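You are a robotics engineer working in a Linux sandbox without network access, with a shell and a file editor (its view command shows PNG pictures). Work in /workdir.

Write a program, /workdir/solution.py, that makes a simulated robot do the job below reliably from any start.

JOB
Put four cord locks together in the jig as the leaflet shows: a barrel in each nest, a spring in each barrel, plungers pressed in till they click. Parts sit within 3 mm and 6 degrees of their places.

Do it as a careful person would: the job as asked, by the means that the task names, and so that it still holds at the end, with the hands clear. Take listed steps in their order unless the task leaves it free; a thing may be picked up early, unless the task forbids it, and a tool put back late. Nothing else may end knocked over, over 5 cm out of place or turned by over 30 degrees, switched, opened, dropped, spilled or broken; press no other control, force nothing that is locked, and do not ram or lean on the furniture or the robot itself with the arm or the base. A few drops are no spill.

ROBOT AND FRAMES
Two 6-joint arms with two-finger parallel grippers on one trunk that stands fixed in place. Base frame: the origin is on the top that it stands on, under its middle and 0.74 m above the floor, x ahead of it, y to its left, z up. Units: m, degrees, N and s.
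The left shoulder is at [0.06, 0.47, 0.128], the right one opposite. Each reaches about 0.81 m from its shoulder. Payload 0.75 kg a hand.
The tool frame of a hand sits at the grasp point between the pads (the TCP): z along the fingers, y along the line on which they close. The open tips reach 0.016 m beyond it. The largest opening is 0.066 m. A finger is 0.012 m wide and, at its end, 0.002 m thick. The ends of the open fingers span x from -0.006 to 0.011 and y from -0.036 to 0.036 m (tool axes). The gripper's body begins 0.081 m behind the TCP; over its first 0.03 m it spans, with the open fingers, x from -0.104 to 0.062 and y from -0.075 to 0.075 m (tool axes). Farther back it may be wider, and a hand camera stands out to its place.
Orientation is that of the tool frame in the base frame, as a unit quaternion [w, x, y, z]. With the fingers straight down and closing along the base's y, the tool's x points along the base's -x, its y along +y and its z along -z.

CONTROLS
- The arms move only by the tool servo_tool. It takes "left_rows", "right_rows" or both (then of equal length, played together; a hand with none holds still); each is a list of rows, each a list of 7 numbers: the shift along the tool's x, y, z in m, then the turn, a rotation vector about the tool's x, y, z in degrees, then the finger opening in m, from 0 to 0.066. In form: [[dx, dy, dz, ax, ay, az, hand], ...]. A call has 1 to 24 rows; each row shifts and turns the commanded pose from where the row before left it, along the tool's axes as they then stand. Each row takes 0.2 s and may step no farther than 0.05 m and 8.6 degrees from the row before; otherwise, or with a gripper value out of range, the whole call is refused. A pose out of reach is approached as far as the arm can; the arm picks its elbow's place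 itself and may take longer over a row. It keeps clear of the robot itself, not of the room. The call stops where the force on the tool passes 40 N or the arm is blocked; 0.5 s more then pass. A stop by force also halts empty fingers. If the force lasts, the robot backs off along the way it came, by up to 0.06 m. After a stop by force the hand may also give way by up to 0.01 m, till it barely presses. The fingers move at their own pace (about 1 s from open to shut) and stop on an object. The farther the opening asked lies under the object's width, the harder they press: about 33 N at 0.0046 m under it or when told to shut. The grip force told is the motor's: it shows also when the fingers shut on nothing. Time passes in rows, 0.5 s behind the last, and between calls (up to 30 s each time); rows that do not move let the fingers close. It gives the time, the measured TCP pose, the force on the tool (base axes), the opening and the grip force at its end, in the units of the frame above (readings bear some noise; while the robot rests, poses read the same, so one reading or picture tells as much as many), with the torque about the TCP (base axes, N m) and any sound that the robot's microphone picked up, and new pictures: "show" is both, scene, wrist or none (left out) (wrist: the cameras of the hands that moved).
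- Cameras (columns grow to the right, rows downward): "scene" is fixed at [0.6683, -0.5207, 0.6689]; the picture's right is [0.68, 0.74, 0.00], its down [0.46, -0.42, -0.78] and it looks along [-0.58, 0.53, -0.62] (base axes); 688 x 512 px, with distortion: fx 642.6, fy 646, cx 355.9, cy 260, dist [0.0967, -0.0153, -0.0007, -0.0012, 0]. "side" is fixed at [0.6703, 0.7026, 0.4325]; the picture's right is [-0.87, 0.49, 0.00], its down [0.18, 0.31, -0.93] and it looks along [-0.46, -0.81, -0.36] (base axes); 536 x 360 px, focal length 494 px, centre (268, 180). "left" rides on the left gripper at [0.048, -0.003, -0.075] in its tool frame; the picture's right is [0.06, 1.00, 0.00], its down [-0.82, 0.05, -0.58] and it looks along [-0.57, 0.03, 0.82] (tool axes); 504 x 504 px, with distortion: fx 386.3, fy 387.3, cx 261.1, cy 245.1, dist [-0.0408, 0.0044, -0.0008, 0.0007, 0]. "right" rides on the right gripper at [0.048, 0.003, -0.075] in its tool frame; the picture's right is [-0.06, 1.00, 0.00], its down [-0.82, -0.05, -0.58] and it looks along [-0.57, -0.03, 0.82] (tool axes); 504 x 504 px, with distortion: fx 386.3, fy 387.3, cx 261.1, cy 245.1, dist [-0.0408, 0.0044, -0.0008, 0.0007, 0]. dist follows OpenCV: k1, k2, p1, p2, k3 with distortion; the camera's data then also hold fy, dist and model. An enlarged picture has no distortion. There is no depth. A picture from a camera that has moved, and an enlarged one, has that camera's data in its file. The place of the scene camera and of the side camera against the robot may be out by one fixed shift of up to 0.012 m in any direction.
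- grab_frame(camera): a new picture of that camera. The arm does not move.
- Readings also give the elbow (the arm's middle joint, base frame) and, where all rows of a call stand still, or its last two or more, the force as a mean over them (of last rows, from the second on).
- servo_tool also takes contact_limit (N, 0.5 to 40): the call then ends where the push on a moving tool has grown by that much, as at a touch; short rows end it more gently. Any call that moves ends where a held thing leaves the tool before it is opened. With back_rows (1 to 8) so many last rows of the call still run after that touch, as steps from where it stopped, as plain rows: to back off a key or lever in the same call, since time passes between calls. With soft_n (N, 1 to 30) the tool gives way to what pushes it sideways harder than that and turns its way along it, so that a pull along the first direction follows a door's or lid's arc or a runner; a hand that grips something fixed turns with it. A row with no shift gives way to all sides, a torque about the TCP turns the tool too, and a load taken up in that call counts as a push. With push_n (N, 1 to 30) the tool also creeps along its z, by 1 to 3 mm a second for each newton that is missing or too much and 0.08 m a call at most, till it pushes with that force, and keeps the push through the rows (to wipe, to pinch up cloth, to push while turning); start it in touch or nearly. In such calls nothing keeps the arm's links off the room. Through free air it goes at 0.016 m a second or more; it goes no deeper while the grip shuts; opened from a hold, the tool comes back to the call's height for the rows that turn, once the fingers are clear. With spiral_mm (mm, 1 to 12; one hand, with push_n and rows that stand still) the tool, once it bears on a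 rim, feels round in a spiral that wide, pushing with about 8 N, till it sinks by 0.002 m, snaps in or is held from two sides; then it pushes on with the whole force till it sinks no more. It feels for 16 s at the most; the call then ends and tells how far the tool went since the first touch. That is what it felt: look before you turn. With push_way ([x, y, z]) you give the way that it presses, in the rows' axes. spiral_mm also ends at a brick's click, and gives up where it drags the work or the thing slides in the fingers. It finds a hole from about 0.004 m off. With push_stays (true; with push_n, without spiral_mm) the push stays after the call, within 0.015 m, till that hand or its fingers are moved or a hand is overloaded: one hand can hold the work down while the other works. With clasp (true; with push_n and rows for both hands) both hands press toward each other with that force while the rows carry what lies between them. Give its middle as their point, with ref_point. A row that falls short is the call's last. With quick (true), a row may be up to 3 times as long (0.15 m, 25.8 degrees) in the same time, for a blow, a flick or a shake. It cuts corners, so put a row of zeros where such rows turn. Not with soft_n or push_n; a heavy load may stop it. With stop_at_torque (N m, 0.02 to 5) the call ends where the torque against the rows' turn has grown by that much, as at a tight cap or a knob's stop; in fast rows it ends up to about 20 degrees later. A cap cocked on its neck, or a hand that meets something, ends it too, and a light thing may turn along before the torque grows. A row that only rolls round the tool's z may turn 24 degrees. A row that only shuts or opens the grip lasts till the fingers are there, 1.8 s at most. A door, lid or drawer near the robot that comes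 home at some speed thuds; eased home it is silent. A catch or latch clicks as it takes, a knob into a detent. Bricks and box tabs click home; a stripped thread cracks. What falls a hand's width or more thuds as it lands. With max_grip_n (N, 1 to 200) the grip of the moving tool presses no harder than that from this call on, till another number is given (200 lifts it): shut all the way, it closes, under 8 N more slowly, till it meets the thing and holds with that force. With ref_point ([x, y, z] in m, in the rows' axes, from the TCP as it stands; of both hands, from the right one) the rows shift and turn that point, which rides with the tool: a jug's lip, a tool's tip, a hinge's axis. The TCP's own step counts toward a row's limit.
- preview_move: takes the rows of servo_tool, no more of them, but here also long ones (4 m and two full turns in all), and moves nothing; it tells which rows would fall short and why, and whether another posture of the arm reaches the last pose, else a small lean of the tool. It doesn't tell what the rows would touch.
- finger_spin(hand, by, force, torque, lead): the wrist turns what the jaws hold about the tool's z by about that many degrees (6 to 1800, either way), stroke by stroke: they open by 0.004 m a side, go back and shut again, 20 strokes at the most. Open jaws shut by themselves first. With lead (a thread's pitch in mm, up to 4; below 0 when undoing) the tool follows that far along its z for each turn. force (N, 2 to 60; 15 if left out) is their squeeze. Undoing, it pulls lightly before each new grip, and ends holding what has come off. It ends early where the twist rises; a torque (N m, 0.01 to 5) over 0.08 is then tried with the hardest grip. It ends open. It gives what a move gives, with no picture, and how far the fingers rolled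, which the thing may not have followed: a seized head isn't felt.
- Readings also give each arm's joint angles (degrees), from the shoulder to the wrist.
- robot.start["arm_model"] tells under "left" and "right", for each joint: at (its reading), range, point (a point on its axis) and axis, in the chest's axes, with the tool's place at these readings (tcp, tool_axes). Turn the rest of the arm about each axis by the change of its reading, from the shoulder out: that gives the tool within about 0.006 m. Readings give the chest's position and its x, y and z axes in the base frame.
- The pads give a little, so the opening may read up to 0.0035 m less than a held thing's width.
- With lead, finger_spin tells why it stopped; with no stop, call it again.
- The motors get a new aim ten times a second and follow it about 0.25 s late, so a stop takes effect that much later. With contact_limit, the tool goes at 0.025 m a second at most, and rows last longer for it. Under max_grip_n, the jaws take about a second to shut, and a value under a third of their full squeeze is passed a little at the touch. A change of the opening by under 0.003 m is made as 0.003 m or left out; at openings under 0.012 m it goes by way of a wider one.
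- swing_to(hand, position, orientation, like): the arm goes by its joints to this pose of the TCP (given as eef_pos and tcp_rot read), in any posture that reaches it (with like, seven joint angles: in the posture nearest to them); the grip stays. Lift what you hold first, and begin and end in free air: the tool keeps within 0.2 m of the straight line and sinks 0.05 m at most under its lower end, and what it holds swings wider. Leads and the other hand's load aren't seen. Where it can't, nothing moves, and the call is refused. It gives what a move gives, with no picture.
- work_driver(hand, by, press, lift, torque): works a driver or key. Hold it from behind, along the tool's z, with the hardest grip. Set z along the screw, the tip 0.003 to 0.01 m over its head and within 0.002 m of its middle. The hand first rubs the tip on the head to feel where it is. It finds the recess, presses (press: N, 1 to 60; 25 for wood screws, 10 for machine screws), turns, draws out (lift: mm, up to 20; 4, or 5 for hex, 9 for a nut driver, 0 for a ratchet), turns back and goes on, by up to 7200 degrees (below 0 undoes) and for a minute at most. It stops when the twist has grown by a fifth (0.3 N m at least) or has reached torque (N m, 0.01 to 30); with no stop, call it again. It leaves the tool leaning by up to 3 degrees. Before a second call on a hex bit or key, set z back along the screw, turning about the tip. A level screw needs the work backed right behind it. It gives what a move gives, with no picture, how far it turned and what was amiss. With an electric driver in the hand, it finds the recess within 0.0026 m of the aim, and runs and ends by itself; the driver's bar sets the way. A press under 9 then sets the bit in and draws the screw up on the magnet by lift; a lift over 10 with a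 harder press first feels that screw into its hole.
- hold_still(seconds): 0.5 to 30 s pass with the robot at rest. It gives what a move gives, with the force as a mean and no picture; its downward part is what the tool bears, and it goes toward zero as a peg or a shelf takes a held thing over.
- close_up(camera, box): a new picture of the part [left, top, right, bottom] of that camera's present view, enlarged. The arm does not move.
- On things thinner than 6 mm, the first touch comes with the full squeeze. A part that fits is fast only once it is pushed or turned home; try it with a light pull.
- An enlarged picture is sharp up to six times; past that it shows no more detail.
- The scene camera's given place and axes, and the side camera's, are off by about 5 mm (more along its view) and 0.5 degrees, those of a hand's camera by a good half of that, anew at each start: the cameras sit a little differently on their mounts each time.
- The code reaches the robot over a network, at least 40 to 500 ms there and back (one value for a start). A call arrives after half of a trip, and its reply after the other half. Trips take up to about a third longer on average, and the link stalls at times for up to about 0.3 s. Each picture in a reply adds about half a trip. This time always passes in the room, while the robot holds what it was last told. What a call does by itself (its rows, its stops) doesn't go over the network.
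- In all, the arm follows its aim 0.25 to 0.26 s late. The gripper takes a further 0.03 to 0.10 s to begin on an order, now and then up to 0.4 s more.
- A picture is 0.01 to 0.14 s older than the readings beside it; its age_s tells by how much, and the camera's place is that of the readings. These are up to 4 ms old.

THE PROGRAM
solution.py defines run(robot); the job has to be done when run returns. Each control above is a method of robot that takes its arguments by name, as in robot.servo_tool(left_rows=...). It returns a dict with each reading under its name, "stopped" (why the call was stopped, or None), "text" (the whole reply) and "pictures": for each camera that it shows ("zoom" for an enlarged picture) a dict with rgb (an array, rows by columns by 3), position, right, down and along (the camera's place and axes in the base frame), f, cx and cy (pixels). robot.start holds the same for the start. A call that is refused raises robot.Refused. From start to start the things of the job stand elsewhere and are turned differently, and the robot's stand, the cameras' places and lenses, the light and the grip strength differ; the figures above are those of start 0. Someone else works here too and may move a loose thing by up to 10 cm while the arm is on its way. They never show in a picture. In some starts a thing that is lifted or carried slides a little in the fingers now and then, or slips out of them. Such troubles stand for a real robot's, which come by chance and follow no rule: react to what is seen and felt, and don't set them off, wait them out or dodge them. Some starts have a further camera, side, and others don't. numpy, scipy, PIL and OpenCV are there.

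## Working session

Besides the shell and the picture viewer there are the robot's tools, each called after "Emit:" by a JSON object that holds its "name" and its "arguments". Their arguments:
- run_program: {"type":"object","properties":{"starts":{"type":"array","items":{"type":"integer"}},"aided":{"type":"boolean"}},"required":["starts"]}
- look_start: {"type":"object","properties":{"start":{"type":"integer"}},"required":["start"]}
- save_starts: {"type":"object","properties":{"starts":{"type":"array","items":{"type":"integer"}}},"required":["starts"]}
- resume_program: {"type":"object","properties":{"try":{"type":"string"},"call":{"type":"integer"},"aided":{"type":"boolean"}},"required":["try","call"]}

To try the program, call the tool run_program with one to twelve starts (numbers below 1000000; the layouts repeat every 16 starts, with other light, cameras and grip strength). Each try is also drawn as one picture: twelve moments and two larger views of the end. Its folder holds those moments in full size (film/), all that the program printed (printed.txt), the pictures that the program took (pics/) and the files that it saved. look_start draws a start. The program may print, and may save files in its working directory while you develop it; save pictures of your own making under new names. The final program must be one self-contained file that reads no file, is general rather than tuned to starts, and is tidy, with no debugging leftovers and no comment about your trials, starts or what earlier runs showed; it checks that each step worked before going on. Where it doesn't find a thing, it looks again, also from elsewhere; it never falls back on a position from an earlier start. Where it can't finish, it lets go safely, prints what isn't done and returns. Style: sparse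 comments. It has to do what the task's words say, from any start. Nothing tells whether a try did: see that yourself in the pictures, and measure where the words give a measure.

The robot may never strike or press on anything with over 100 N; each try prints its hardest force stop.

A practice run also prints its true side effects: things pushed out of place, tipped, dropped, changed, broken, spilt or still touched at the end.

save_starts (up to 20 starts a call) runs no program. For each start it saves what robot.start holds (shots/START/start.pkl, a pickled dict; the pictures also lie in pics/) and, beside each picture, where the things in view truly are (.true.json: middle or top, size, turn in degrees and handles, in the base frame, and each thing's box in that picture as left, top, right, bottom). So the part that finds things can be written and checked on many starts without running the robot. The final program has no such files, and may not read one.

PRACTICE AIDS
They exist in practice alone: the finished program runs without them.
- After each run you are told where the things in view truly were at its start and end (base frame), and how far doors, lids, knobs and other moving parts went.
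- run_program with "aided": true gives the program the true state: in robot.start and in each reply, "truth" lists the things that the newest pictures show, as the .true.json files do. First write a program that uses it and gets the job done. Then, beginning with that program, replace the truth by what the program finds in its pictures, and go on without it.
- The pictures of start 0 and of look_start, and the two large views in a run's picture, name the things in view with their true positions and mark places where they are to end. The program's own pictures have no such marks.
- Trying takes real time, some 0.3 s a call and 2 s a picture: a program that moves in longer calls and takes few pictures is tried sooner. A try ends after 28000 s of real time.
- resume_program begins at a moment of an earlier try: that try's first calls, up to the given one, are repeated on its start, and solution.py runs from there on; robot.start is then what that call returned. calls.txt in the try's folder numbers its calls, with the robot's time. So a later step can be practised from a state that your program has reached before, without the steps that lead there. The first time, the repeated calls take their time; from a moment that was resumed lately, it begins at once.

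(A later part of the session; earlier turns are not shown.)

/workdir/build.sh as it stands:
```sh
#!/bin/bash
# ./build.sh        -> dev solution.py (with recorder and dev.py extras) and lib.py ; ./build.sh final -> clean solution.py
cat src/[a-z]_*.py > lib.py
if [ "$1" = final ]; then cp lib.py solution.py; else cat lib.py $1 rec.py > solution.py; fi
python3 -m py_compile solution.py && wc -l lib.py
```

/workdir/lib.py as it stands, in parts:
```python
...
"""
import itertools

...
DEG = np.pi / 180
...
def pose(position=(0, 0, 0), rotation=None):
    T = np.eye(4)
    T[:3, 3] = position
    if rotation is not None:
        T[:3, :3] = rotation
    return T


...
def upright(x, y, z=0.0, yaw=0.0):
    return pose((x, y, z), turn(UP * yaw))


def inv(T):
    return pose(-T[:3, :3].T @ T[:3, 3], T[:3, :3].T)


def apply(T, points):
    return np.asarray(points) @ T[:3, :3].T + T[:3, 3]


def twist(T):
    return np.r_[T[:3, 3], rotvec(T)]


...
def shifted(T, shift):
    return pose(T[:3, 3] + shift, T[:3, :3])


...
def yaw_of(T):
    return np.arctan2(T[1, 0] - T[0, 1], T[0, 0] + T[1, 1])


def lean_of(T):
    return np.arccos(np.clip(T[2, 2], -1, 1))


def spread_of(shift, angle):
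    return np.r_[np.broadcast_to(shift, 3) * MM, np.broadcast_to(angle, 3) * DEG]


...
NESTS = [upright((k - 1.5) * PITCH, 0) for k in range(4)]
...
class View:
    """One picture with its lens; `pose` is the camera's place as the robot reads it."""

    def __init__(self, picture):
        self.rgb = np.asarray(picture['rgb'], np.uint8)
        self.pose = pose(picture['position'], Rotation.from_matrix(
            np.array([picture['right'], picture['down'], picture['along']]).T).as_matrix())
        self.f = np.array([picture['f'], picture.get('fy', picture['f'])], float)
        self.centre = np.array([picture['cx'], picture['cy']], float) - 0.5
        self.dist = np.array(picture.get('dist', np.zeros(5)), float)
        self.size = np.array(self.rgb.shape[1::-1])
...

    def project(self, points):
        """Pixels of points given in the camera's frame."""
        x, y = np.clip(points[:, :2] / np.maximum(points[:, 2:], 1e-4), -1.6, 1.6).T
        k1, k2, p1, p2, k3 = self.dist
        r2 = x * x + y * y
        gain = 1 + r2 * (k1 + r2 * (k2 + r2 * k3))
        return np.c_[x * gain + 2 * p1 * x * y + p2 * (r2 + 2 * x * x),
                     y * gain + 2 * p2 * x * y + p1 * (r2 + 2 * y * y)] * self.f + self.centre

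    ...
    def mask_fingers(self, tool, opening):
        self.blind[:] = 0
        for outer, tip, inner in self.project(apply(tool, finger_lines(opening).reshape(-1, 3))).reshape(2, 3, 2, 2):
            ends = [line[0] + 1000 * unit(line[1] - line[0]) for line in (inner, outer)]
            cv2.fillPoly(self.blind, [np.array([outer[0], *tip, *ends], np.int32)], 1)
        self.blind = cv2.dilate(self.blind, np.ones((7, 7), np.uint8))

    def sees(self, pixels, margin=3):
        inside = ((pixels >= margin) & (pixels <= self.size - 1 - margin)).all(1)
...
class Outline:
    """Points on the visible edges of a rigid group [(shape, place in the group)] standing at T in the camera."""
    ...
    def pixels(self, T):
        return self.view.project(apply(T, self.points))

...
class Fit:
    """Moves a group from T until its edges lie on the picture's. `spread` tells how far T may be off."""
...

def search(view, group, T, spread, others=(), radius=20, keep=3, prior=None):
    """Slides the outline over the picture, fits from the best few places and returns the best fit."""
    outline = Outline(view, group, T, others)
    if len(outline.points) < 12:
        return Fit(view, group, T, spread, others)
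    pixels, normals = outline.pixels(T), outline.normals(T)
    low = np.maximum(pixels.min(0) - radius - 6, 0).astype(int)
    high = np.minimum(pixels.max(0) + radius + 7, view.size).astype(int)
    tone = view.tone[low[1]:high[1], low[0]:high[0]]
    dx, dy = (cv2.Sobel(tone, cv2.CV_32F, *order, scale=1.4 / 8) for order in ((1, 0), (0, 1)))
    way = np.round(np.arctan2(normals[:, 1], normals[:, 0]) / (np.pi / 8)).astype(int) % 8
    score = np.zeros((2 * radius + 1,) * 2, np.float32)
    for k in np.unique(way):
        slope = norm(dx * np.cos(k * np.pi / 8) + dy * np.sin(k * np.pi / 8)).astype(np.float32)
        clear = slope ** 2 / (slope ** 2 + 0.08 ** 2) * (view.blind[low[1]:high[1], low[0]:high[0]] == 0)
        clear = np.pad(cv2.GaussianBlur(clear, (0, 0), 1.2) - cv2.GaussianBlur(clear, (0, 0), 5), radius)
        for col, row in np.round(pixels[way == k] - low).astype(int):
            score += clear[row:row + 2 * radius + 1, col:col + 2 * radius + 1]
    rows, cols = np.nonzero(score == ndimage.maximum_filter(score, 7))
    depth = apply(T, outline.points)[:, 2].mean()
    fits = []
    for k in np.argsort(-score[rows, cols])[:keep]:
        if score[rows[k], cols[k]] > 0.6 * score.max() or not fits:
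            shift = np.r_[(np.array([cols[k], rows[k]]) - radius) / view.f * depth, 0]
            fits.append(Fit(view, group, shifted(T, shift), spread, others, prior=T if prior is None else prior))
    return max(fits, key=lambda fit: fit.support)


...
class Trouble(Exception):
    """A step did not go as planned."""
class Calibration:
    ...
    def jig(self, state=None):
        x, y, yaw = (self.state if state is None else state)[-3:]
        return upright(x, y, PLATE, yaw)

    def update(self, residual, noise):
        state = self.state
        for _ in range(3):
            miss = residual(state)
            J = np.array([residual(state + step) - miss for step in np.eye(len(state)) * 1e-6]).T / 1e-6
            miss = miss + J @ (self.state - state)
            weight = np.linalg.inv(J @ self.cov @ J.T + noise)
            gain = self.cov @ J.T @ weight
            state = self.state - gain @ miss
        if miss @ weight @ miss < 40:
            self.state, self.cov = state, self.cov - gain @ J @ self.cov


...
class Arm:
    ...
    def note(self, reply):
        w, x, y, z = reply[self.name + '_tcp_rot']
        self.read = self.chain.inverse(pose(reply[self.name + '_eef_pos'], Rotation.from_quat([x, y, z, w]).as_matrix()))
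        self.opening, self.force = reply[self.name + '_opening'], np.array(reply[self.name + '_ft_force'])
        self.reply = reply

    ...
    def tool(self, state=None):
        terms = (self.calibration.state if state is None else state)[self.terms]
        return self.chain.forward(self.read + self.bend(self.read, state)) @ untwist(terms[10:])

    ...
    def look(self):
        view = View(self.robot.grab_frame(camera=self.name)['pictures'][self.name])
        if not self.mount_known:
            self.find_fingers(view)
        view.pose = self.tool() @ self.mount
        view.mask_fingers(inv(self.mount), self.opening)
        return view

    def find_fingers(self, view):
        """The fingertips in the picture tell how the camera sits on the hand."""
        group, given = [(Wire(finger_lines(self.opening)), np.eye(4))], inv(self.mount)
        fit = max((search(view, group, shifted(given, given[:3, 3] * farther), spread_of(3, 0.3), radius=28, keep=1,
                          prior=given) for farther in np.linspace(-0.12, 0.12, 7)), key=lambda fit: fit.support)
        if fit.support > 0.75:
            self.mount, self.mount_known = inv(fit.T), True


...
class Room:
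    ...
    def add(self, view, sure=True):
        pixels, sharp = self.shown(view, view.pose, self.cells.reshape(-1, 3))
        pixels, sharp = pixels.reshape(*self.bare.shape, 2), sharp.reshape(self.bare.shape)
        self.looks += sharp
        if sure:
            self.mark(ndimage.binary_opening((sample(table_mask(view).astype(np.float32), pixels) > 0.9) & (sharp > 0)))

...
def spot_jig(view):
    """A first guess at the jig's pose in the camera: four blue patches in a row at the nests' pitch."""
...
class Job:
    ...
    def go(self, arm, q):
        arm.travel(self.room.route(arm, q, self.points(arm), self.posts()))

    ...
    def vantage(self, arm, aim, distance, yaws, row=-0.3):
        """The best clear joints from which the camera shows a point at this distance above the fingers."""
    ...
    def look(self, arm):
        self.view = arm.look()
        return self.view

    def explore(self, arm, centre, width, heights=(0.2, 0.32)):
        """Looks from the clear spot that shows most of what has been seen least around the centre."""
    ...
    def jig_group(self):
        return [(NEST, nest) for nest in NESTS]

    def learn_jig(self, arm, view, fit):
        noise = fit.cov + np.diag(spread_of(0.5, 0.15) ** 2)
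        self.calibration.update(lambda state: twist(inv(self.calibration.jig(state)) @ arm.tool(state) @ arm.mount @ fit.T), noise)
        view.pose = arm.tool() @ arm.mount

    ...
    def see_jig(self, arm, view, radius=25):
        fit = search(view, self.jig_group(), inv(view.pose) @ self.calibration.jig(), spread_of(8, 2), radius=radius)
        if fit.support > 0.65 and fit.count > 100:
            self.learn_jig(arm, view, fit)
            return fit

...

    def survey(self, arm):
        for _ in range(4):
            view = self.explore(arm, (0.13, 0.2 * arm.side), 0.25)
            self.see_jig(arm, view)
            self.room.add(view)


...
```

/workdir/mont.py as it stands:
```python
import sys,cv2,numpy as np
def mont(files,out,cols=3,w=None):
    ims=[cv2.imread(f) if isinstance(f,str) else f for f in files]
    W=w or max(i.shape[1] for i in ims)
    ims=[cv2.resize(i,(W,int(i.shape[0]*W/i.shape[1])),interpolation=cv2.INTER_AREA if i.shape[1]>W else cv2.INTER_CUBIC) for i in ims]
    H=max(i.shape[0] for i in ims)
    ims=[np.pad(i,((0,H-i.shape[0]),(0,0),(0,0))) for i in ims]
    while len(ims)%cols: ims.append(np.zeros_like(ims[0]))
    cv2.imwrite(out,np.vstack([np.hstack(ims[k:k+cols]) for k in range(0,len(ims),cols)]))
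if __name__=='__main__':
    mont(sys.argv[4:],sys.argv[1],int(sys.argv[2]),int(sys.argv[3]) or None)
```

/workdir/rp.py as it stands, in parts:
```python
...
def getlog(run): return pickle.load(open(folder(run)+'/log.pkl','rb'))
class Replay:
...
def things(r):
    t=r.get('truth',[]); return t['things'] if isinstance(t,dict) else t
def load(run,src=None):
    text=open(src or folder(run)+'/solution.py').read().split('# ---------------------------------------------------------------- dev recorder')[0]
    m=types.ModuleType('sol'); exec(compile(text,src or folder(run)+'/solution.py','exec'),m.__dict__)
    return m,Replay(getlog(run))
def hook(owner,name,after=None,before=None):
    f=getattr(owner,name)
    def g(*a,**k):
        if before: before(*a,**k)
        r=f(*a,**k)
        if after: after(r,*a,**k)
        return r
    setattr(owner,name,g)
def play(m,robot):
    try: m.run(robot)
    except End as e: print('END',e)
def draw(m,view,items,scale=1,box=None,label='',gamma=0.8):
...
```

View /workdir/tmp/a.png

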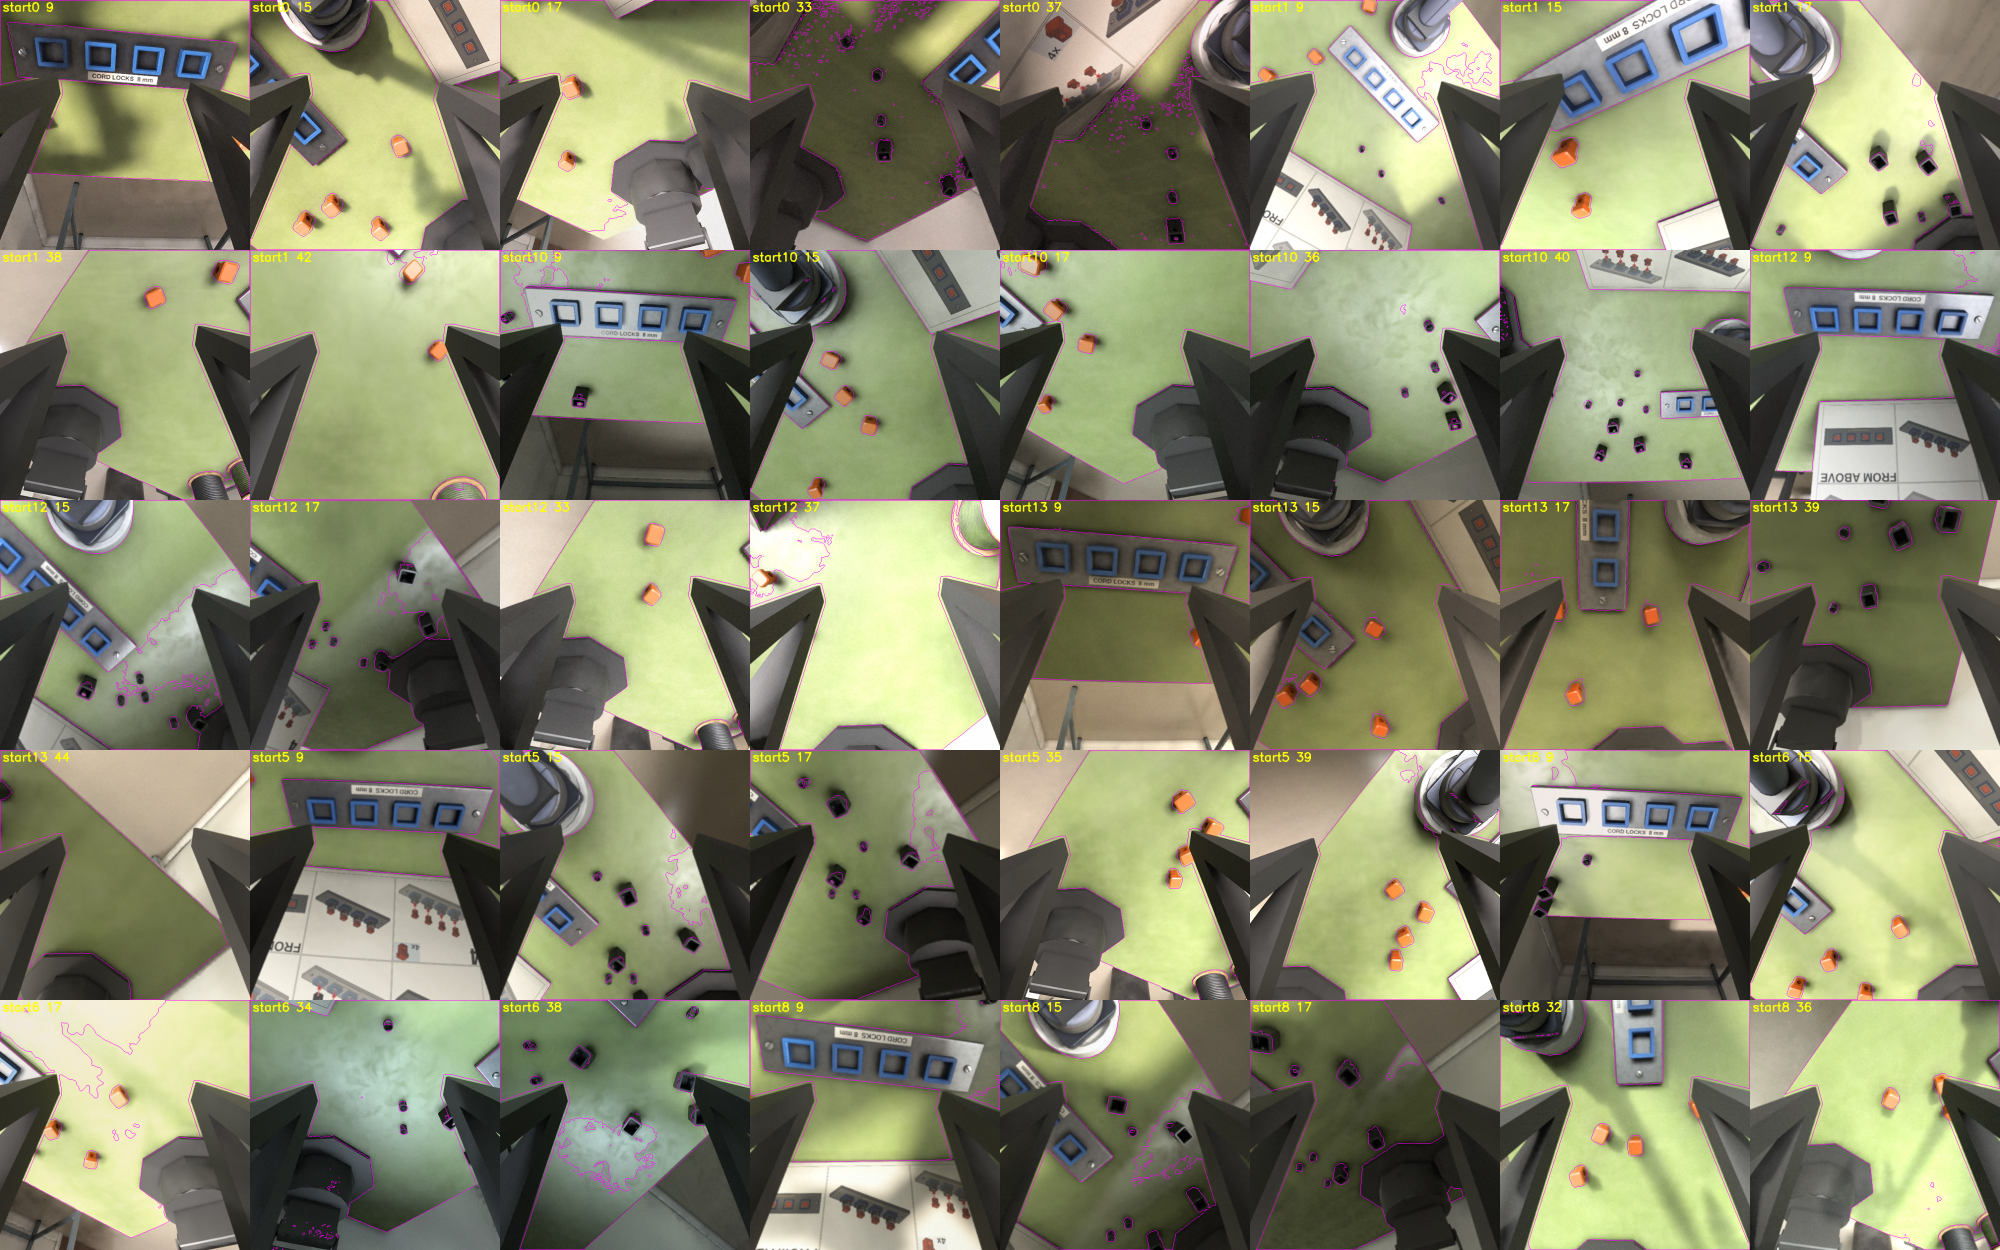

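View /workdir/tmp/b.png

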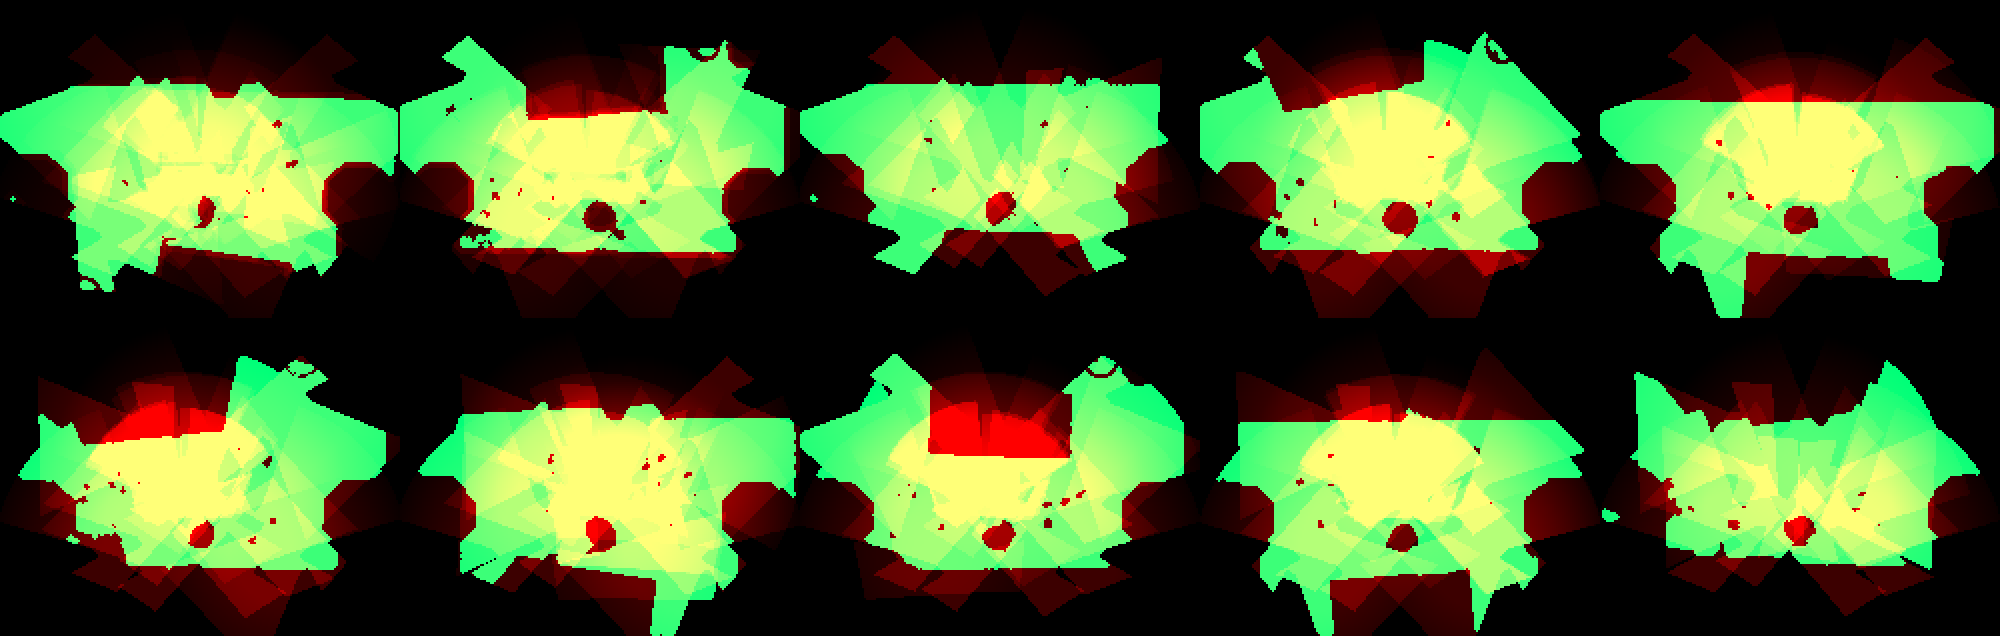

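```bash
cd /workdir && cat > tmp/t.py <<'E'
from rp import *
import lib
D=pickle.load(open('tmp/views.pkl','rb')); ims=[]
G=[(lib.NEST,n) for n in lib.NESTS]
for run in ('008_start0','008_start8','007_start11'):
    m,robot=load(run)
    def sj(r,job,arm,v,radius=25):
        if radius==40 and r is None:
            T=m.inv(v.pose)@job.calibration.jig(); F=m.search(v,job.jig_group(),T,m.spread_of(8,2),radius=radius)
            S=[m.search(v,job.jig_group(),T2,m.spread_of(15,4),radius=10) for T2 in m.spot_jig(v)]
            ims.append(draw(m,v,[(job.jig_group(),T,(),(0,255,255)),(job.jig_group(),F.T)],1,(0,0,504,300),'%s %d %.2f %s'%(run[4:],robot.n,F.support,[round(s.support,2) for s in S])))
    hook(m.Job,'see_jig',sj)
    def lj(r,job,arm,v,fit): print(run,robot.n,arm.name,'%.2f'%fit.support,np.sqrt(np.diag(fit.cov))/m.spread_of(1,1),m.twist(m.inv(job.calibration.jig())@v.pose@fit.T)/m.spread_of(1,1),job.calibration.state[arm.terms][:6]/m.DEG)
    hook(m.Job,'learn_jig',lj)
    play(m,robot)
mont(ims,'tmp/a.png',4,480)
E
./py tmp/t.py
```

```text
008_start0 7 left 0.87 [0.11 0.21 0.78 1.25 0.74 0.1 ] [-0.01  0.22  0.13  1.54  0.18  0.01] [-0.01 -0.28 -0.54  3.56 -0.44  0.8 ]
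008_start0 25 right 0.85 [0.12 0.21 0.73 1.25 0.67 0.09] [-0.    0.18 -0.03  1.23  0.    0.  ] [-0.36 -0.21 -0.94 -2.74 -1.58 -0.3 ]
008_start8 7 left 0.79 [0.16 0.23 0.96 1.35 0.85 0.11] [-0.01  0.15  0.08  1.07  0.07  0.  ] [-0.01 -0.92 -0.8   1.98 -0.3   0.52]
008_start8 24 right 0.56 [0.18 0.35 1.18 1.98 1.14 0.21] [-0.04  0.   -1.45  0.83 -3.58  0.42] [ 0.55 -1.11 -1.68 -0.81  0.95  1.24]
008_start8 34 right 0.72 [0.25 0.57 1.14 0.88 0.98 0.47] [-0.23  0.32  0.28  1.14  0.89 -0.05] [-2.87 -0.14 -1.23  3.08  0.09 -3.09]
007_start11 7 left 0.84 [0.12 0.24 0.82 1.43 0.79 0.11] [ 0.01  0.26  0.09  1.76 -0.12 -0.01] [-0.01 -0.5  -0.97  2.85 -1.25  0.98]
007_start11 32 right 0.82 [0.31 0.18 1.11 1.1  0.59 0.09] [ 0.05 -0.03  0.19 -0.28 -0.17 -0.  ] [-2.73  0.71  0.12 -1.86  0.58  1.4 ]
007_start11 34 right 0.88 [0.07 0.13 0.22 0.54 0.23 0.09] [-0.14 -0.06 -0.06 -0.14 -0.    0.03] [-1.59  0.8  -0.44 -2.47  0.57  2.91]
007_start11 36 right 0.86 [0.04 0.09 0.14 0.41 0.16 0.06] [-0.04 -0.06  0.06  0.13  0.02 -0.09] [-1.43  0.73 -0.38 -2.77  0.49  2.94]
007_start11 38 right 0.85 [0.03 0.08 0.14 0.36 0.14 0.06] [-0.1   0.07 -0.35  0.19  0.02 -0.03] [-1.35  0.72 -0.48 -2.9   0.57  3.09]
```

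View /workdir/tmp/a.png

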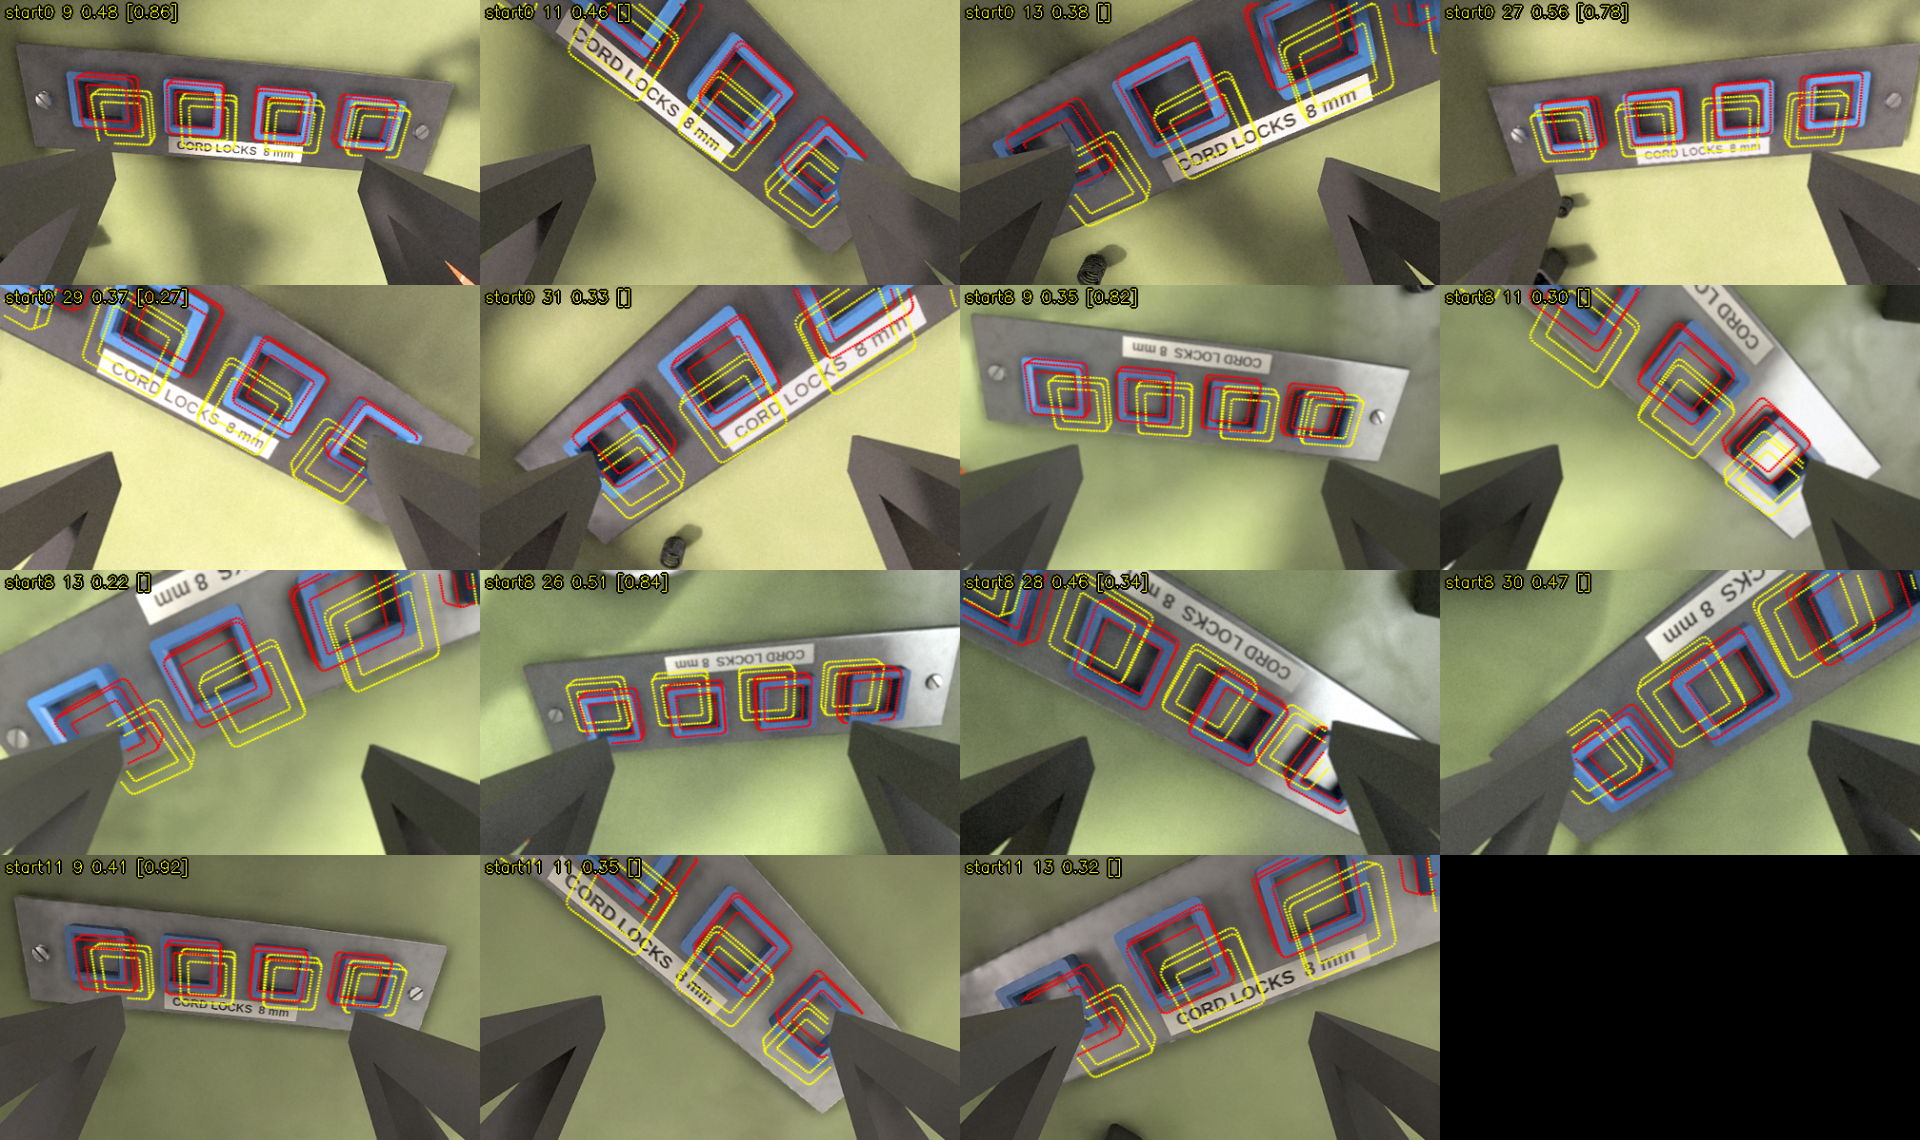

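```bash
cd /workdir && python3 - <<'E'
s=open('src/c_view.py').read()
a=s.index("def search(")
s=s[:a]+'''def search(view, group, seeds, spread, others=(), radius=20, keep=3, prior=None):
    """Slides each seed's outline over the picture, fits from the best few places and returns the best fit."""
    found, width = [], 2 * radius + 1
    for T in seeds:
        outline = Outline(view, group, T, others)
        if len(outline.points) < 12:
            continue
        normals = outline.normals(T)
        ways = np.round(np.arctan2(normals[:, 1], normals[:, 0]) / (np.pi / 8)).astype(int) % 8
        corners = np.round(outline.pixels(T)).astype(int) + View.BORDER - radius
        score = sum(view.ridges[way][row:row + width, col:col + width] for way, (col, row) in zip(ways, corners))
        depth = apply(T, outline.points)[:, 2].mean()
        for row, col in np.argwhere((score == ndimage.maximum_filter(score, 7)) & (score >= 0.6 * score.max())):
            shift = np.r_[(np.array([col, row]) - radius) / view.f * depth, 0]
            found.append((score[row, col] / (len(ways) + 10), shifted(T, shift), T if prior is None else prior))
    found.sort(key=lambda entry: -entry[0])
    fits = [Fit(view, group, start, spread, others, prior=centre) for _, start, centre in found[:keep]]
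    return max(fits, key=lambda fit: fit.support, default=None)
'''
s=s.replace('''    """One picture with its lens; `pose` is the camera's place as the robot reads it."""
''','''    """One picture with its lens and the camera's pose."""
    BORDER = 60
''')
s=s.replace('''    def project(self, points):''','''    @functools.cached_property
    def ridges(self):
        """For eight directions, where the picture has an edge across that direction."""
        dx, dy = (cv2.Sobel(self.tone, cv2.CV_32F, *order, scale=1.4 / 8) for order in ((1, 0), (0, 1)))
        maps = []
        for angle in np.arange(8) * np.pi / 8:
            slope = (dx * np.float32(np.cos(angle)) + dy * np.float32(np.sin(angle))) ** 2
            slope = slope[..., 0] + slope[..., 1] + slope[..., 2]
            clear = slope / (slope + 0.08 ** 2) * (self.blind == 0)
            maps.append(np.pad(cv2.GaussianBlur(clear, (0, 0), 1.2) - cv2.GaussianBlur(clear, (0, 0), 5), self.BORDER))
        return maps

    def project(self, points):''',1)
s=s.replace('''        self.blind = cv2.dilate(self.blind, np.ones((7, 7), np.uint8))
''','''        self.blind = cv2.dilate(self.blind, np.ones((7, 7), np.uint8))
        self.__dict__.pop('ridges', None)
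''')
open('src/c_view.py','w').write(s)
s=open('src/a_geom.py').read()
s=s.replace("import itertools","import functools\nimport itertools")
open('src/a_geom.py','w').write(s)
s=open('src/e_arm.py').read()
a=s.index("        fit = max((search(view"); 
s=s[:a]+'''        seeds = [shifted(given, given[:3, 3] * farther) for farther in np.linspace(-0.14, 0.14, 15)]
        fit = search(view, group, seeds, spread_of(3, 0.3), radius=35, prior=given)
        if fit and fit.support > 0.75:
            self.mount, self.mount_known = inv(fit.T), True
'''
s=s.replace('''    def update(self, residual, noise):''','''    def guesses(self, count):
        return np.random.default_rng(0).multivariate_normal(self.state, self.cov, count)

    def update(self, residual, noise):''')
s=s.replace('''        if miss @ weight @ miss < 40:
            self.state, self.cov = state, self.cov - gain @ J @ self.cov
''','''        if miss @ weight @ miss > 40:
            return False
        cov = self.cov - gain @ J @ self.cov
        self.state, self.cov = state, (cov + cov.T) / 2
        return True
''')
open('src/e_arm.py','w').write(s)
s=open('src/h_job.py').read()
a=s.index("    def learn_jig"); b=s.index("    def survey")
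s=s[:a]+'''    def see_jig(self, arm, view):
        """Fits the jig in a picture and refines the calibration by it."""
        calibration, group, spread = self.calibration, self.jig_group(), spread_of(10, 3)

        def expected(state):
            return inv(arm.tool(state) @ arm.mount) @ calibration.jig(state)

        def seeds():
            if self.jig_known:
                yield [expected(calibration.state)]
                yield [expected(state) for state in calibration.guesses(40)]
            yield list(spot_jig(view))

        for trial in seeds():
            fit = search(view, group, trial, spread, radius=40)
            if not fit or fit.support < 0.68 or fit.count < 90 or lean_of(view.pose @ fit.T) > 15 * DEG:
                continue
            seen = view.pose @ fit.T
            if not self.jig_known:
                calibration.state[-3:], self.jig_known = (*seen[:2, 3], yaw_of(seen)), True
            elif seen[:3, 0] @ calibration.jig()[:3, 0] < 0:
                fit = Fit(view, group, fit.T @ upright(0, 0, 0, np.pi), spread, reaches=(2,))
            if calibration.update(lambda state: twist(inv(expected(state)) @ fit.T),
                                  fit.cov + np.diag(spread_of(0.5, 0.2) ** 2)):
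                view.pose = arm.tool() @ arm.mount
                return fit

    def calibrate(self, arm):
        for attempt in range(8):
            centre = self.calibration.jig()[:2, 3] if self.jig_known else (0.15, 0)
            view = self.explore(arm, centre, 0.1 + 0.04 * attempt, heights=(0.32,))
            found = self.see_jig(arm, view)
            self.room.add(view, sure=found)
            if found:
                break
        else:
            raise Trouble('the jig was not found')
        for nest, along in itertools.product(NESTS, (-0.02, 0.02)):
            self.room.clear(self.calibration.jig() @ nest @ upright(along, 0), 0.045)
        for distance, along, turned in ((0.26, 0, 0), (0.19, 0.03, 35), (0.17, -0.03, -30)):
            jig = self.calibration.jig()
            across = yaw_of(jig) + (turned + np.array([90, 270])) * DEG
            self.go(arm, self.vantage(arm, apply(jig, (along, 0, 0)), distance, across))
            view = self.look(arm)
            self.room.add(view, sure=self.see_jig(arm, view))

'''+s[b:]
open('src/h_job.py','w').write(s)
E
./build.sh; cat > mkdata.py <<'E'
from rp import *
import lib as m
D=[]
for run in sorted(glob.glob('runs/00[78]_*')):
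    run=run.split('/')[1]; log=getlog(run); robot=Replay(log); job=m.Job(robot); arms={a.name:a for a in job.arms}; V=[];S=[]
    T={}
    for n,(name,k,r) in enumerate(log):
        for t in things(r): T[t['name'],tuple(t['centre'])]=t
        if name in('servo_tool','swing_to'):
            for a in job.arms: a.note(r)
        if name=='grab_frame':
            robot.n=n-1; arm=arms[k['camera']]; v=arm.look(); f=job.see_jig(arm,v); S.append('%.2f'%f.support if f else '-')
            V.append((n,v,arm,arm.read.copy(),robot.last['pictures'][arm.name]))
    for n,v,arm,read,pic in V:
        arm.read=read; D.append(dict(run=run,n=n,pic=pic,blind=v.blind,pose=v.pose,final=arm.tool()@arm.mount,truth=list(T.values()),jig=job.calibration.jig(),arm=arm.name))
    print(run,' '.join(S),job.calibration.state[-3:]/[.001,.001,m.DEG],[a.mount_known for a in job.arms])
pickle.dump(D,open('tmp/views.pkl','wb'))
E
time ./py mkdata.py
```

```text
846 lib.py
007_start11 - 0.80 0.92 0.86 0.85 0.87 - 0.92 - - 0.77 0.78 0.82 0.88 0.86 0.86 - - - - - [126.56   8.12  89.78] [True, True]
007_start2 - - 0.84 0.90 0.91 0.89 0.87 - - - - 0.80 0.70 - - - - - - - [116.12  42.51  87.91] [True, True]
008_start0 - 0.87 0.86 0.94 0.84 0.95 - 0.88 - 0.86 - - - - - - - [147.72  16.34  92.64] [True, True]
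008_start1 - - 0.78 0.86 0.89 0.90 0.88 - - - 0.88 0.92 0.93 0.91 - - - - [122.41  42.54  89.58] [True, True]
008_start10 - 0.88 0.88 0.90 0.91 - - - - 0.82 0.86 0.88 0.88 - - 0.88 - [125.02   9.49  89.76] [True, True]
008_start12 - 0.79 0.82 0.82 0.85 0.85 - 0.76 0.84 0.72 0.91 0.89 0.89 - - - - [132.95  43.43  91.32] [True, True]
008_start13 - 0.82 0.71 0.88 0.80 0.85 0.77 - 0.86 0.86 0.84 0.87 0.93 0.85 0.83 0.81 - - - - [122.83  10.58  90.38] [True, True]
008_start5 - 0.75 0.82 0.80 0.80 0.82 - - 0.84 0.83 0.91 0.92 0.91 - - - - [122.79  42.21  90.47] [True, True]
008_start6 - 0.86 0.87 0.88 0.90 - - - - 0.84 0.89 0.89 0.89 - - - - [120.22   9.    90.48] [True, True]
008_start8 - 0.79 0.82 0.77 0.78 0.84 - 0.81 0.78 0.79 0.84 0.83 0.83 0.83 0.83 - - [127.37  38.64  90.26] [True, True]
real	0m27.613s
user	0m26.717s
sys	0m0.873s
```

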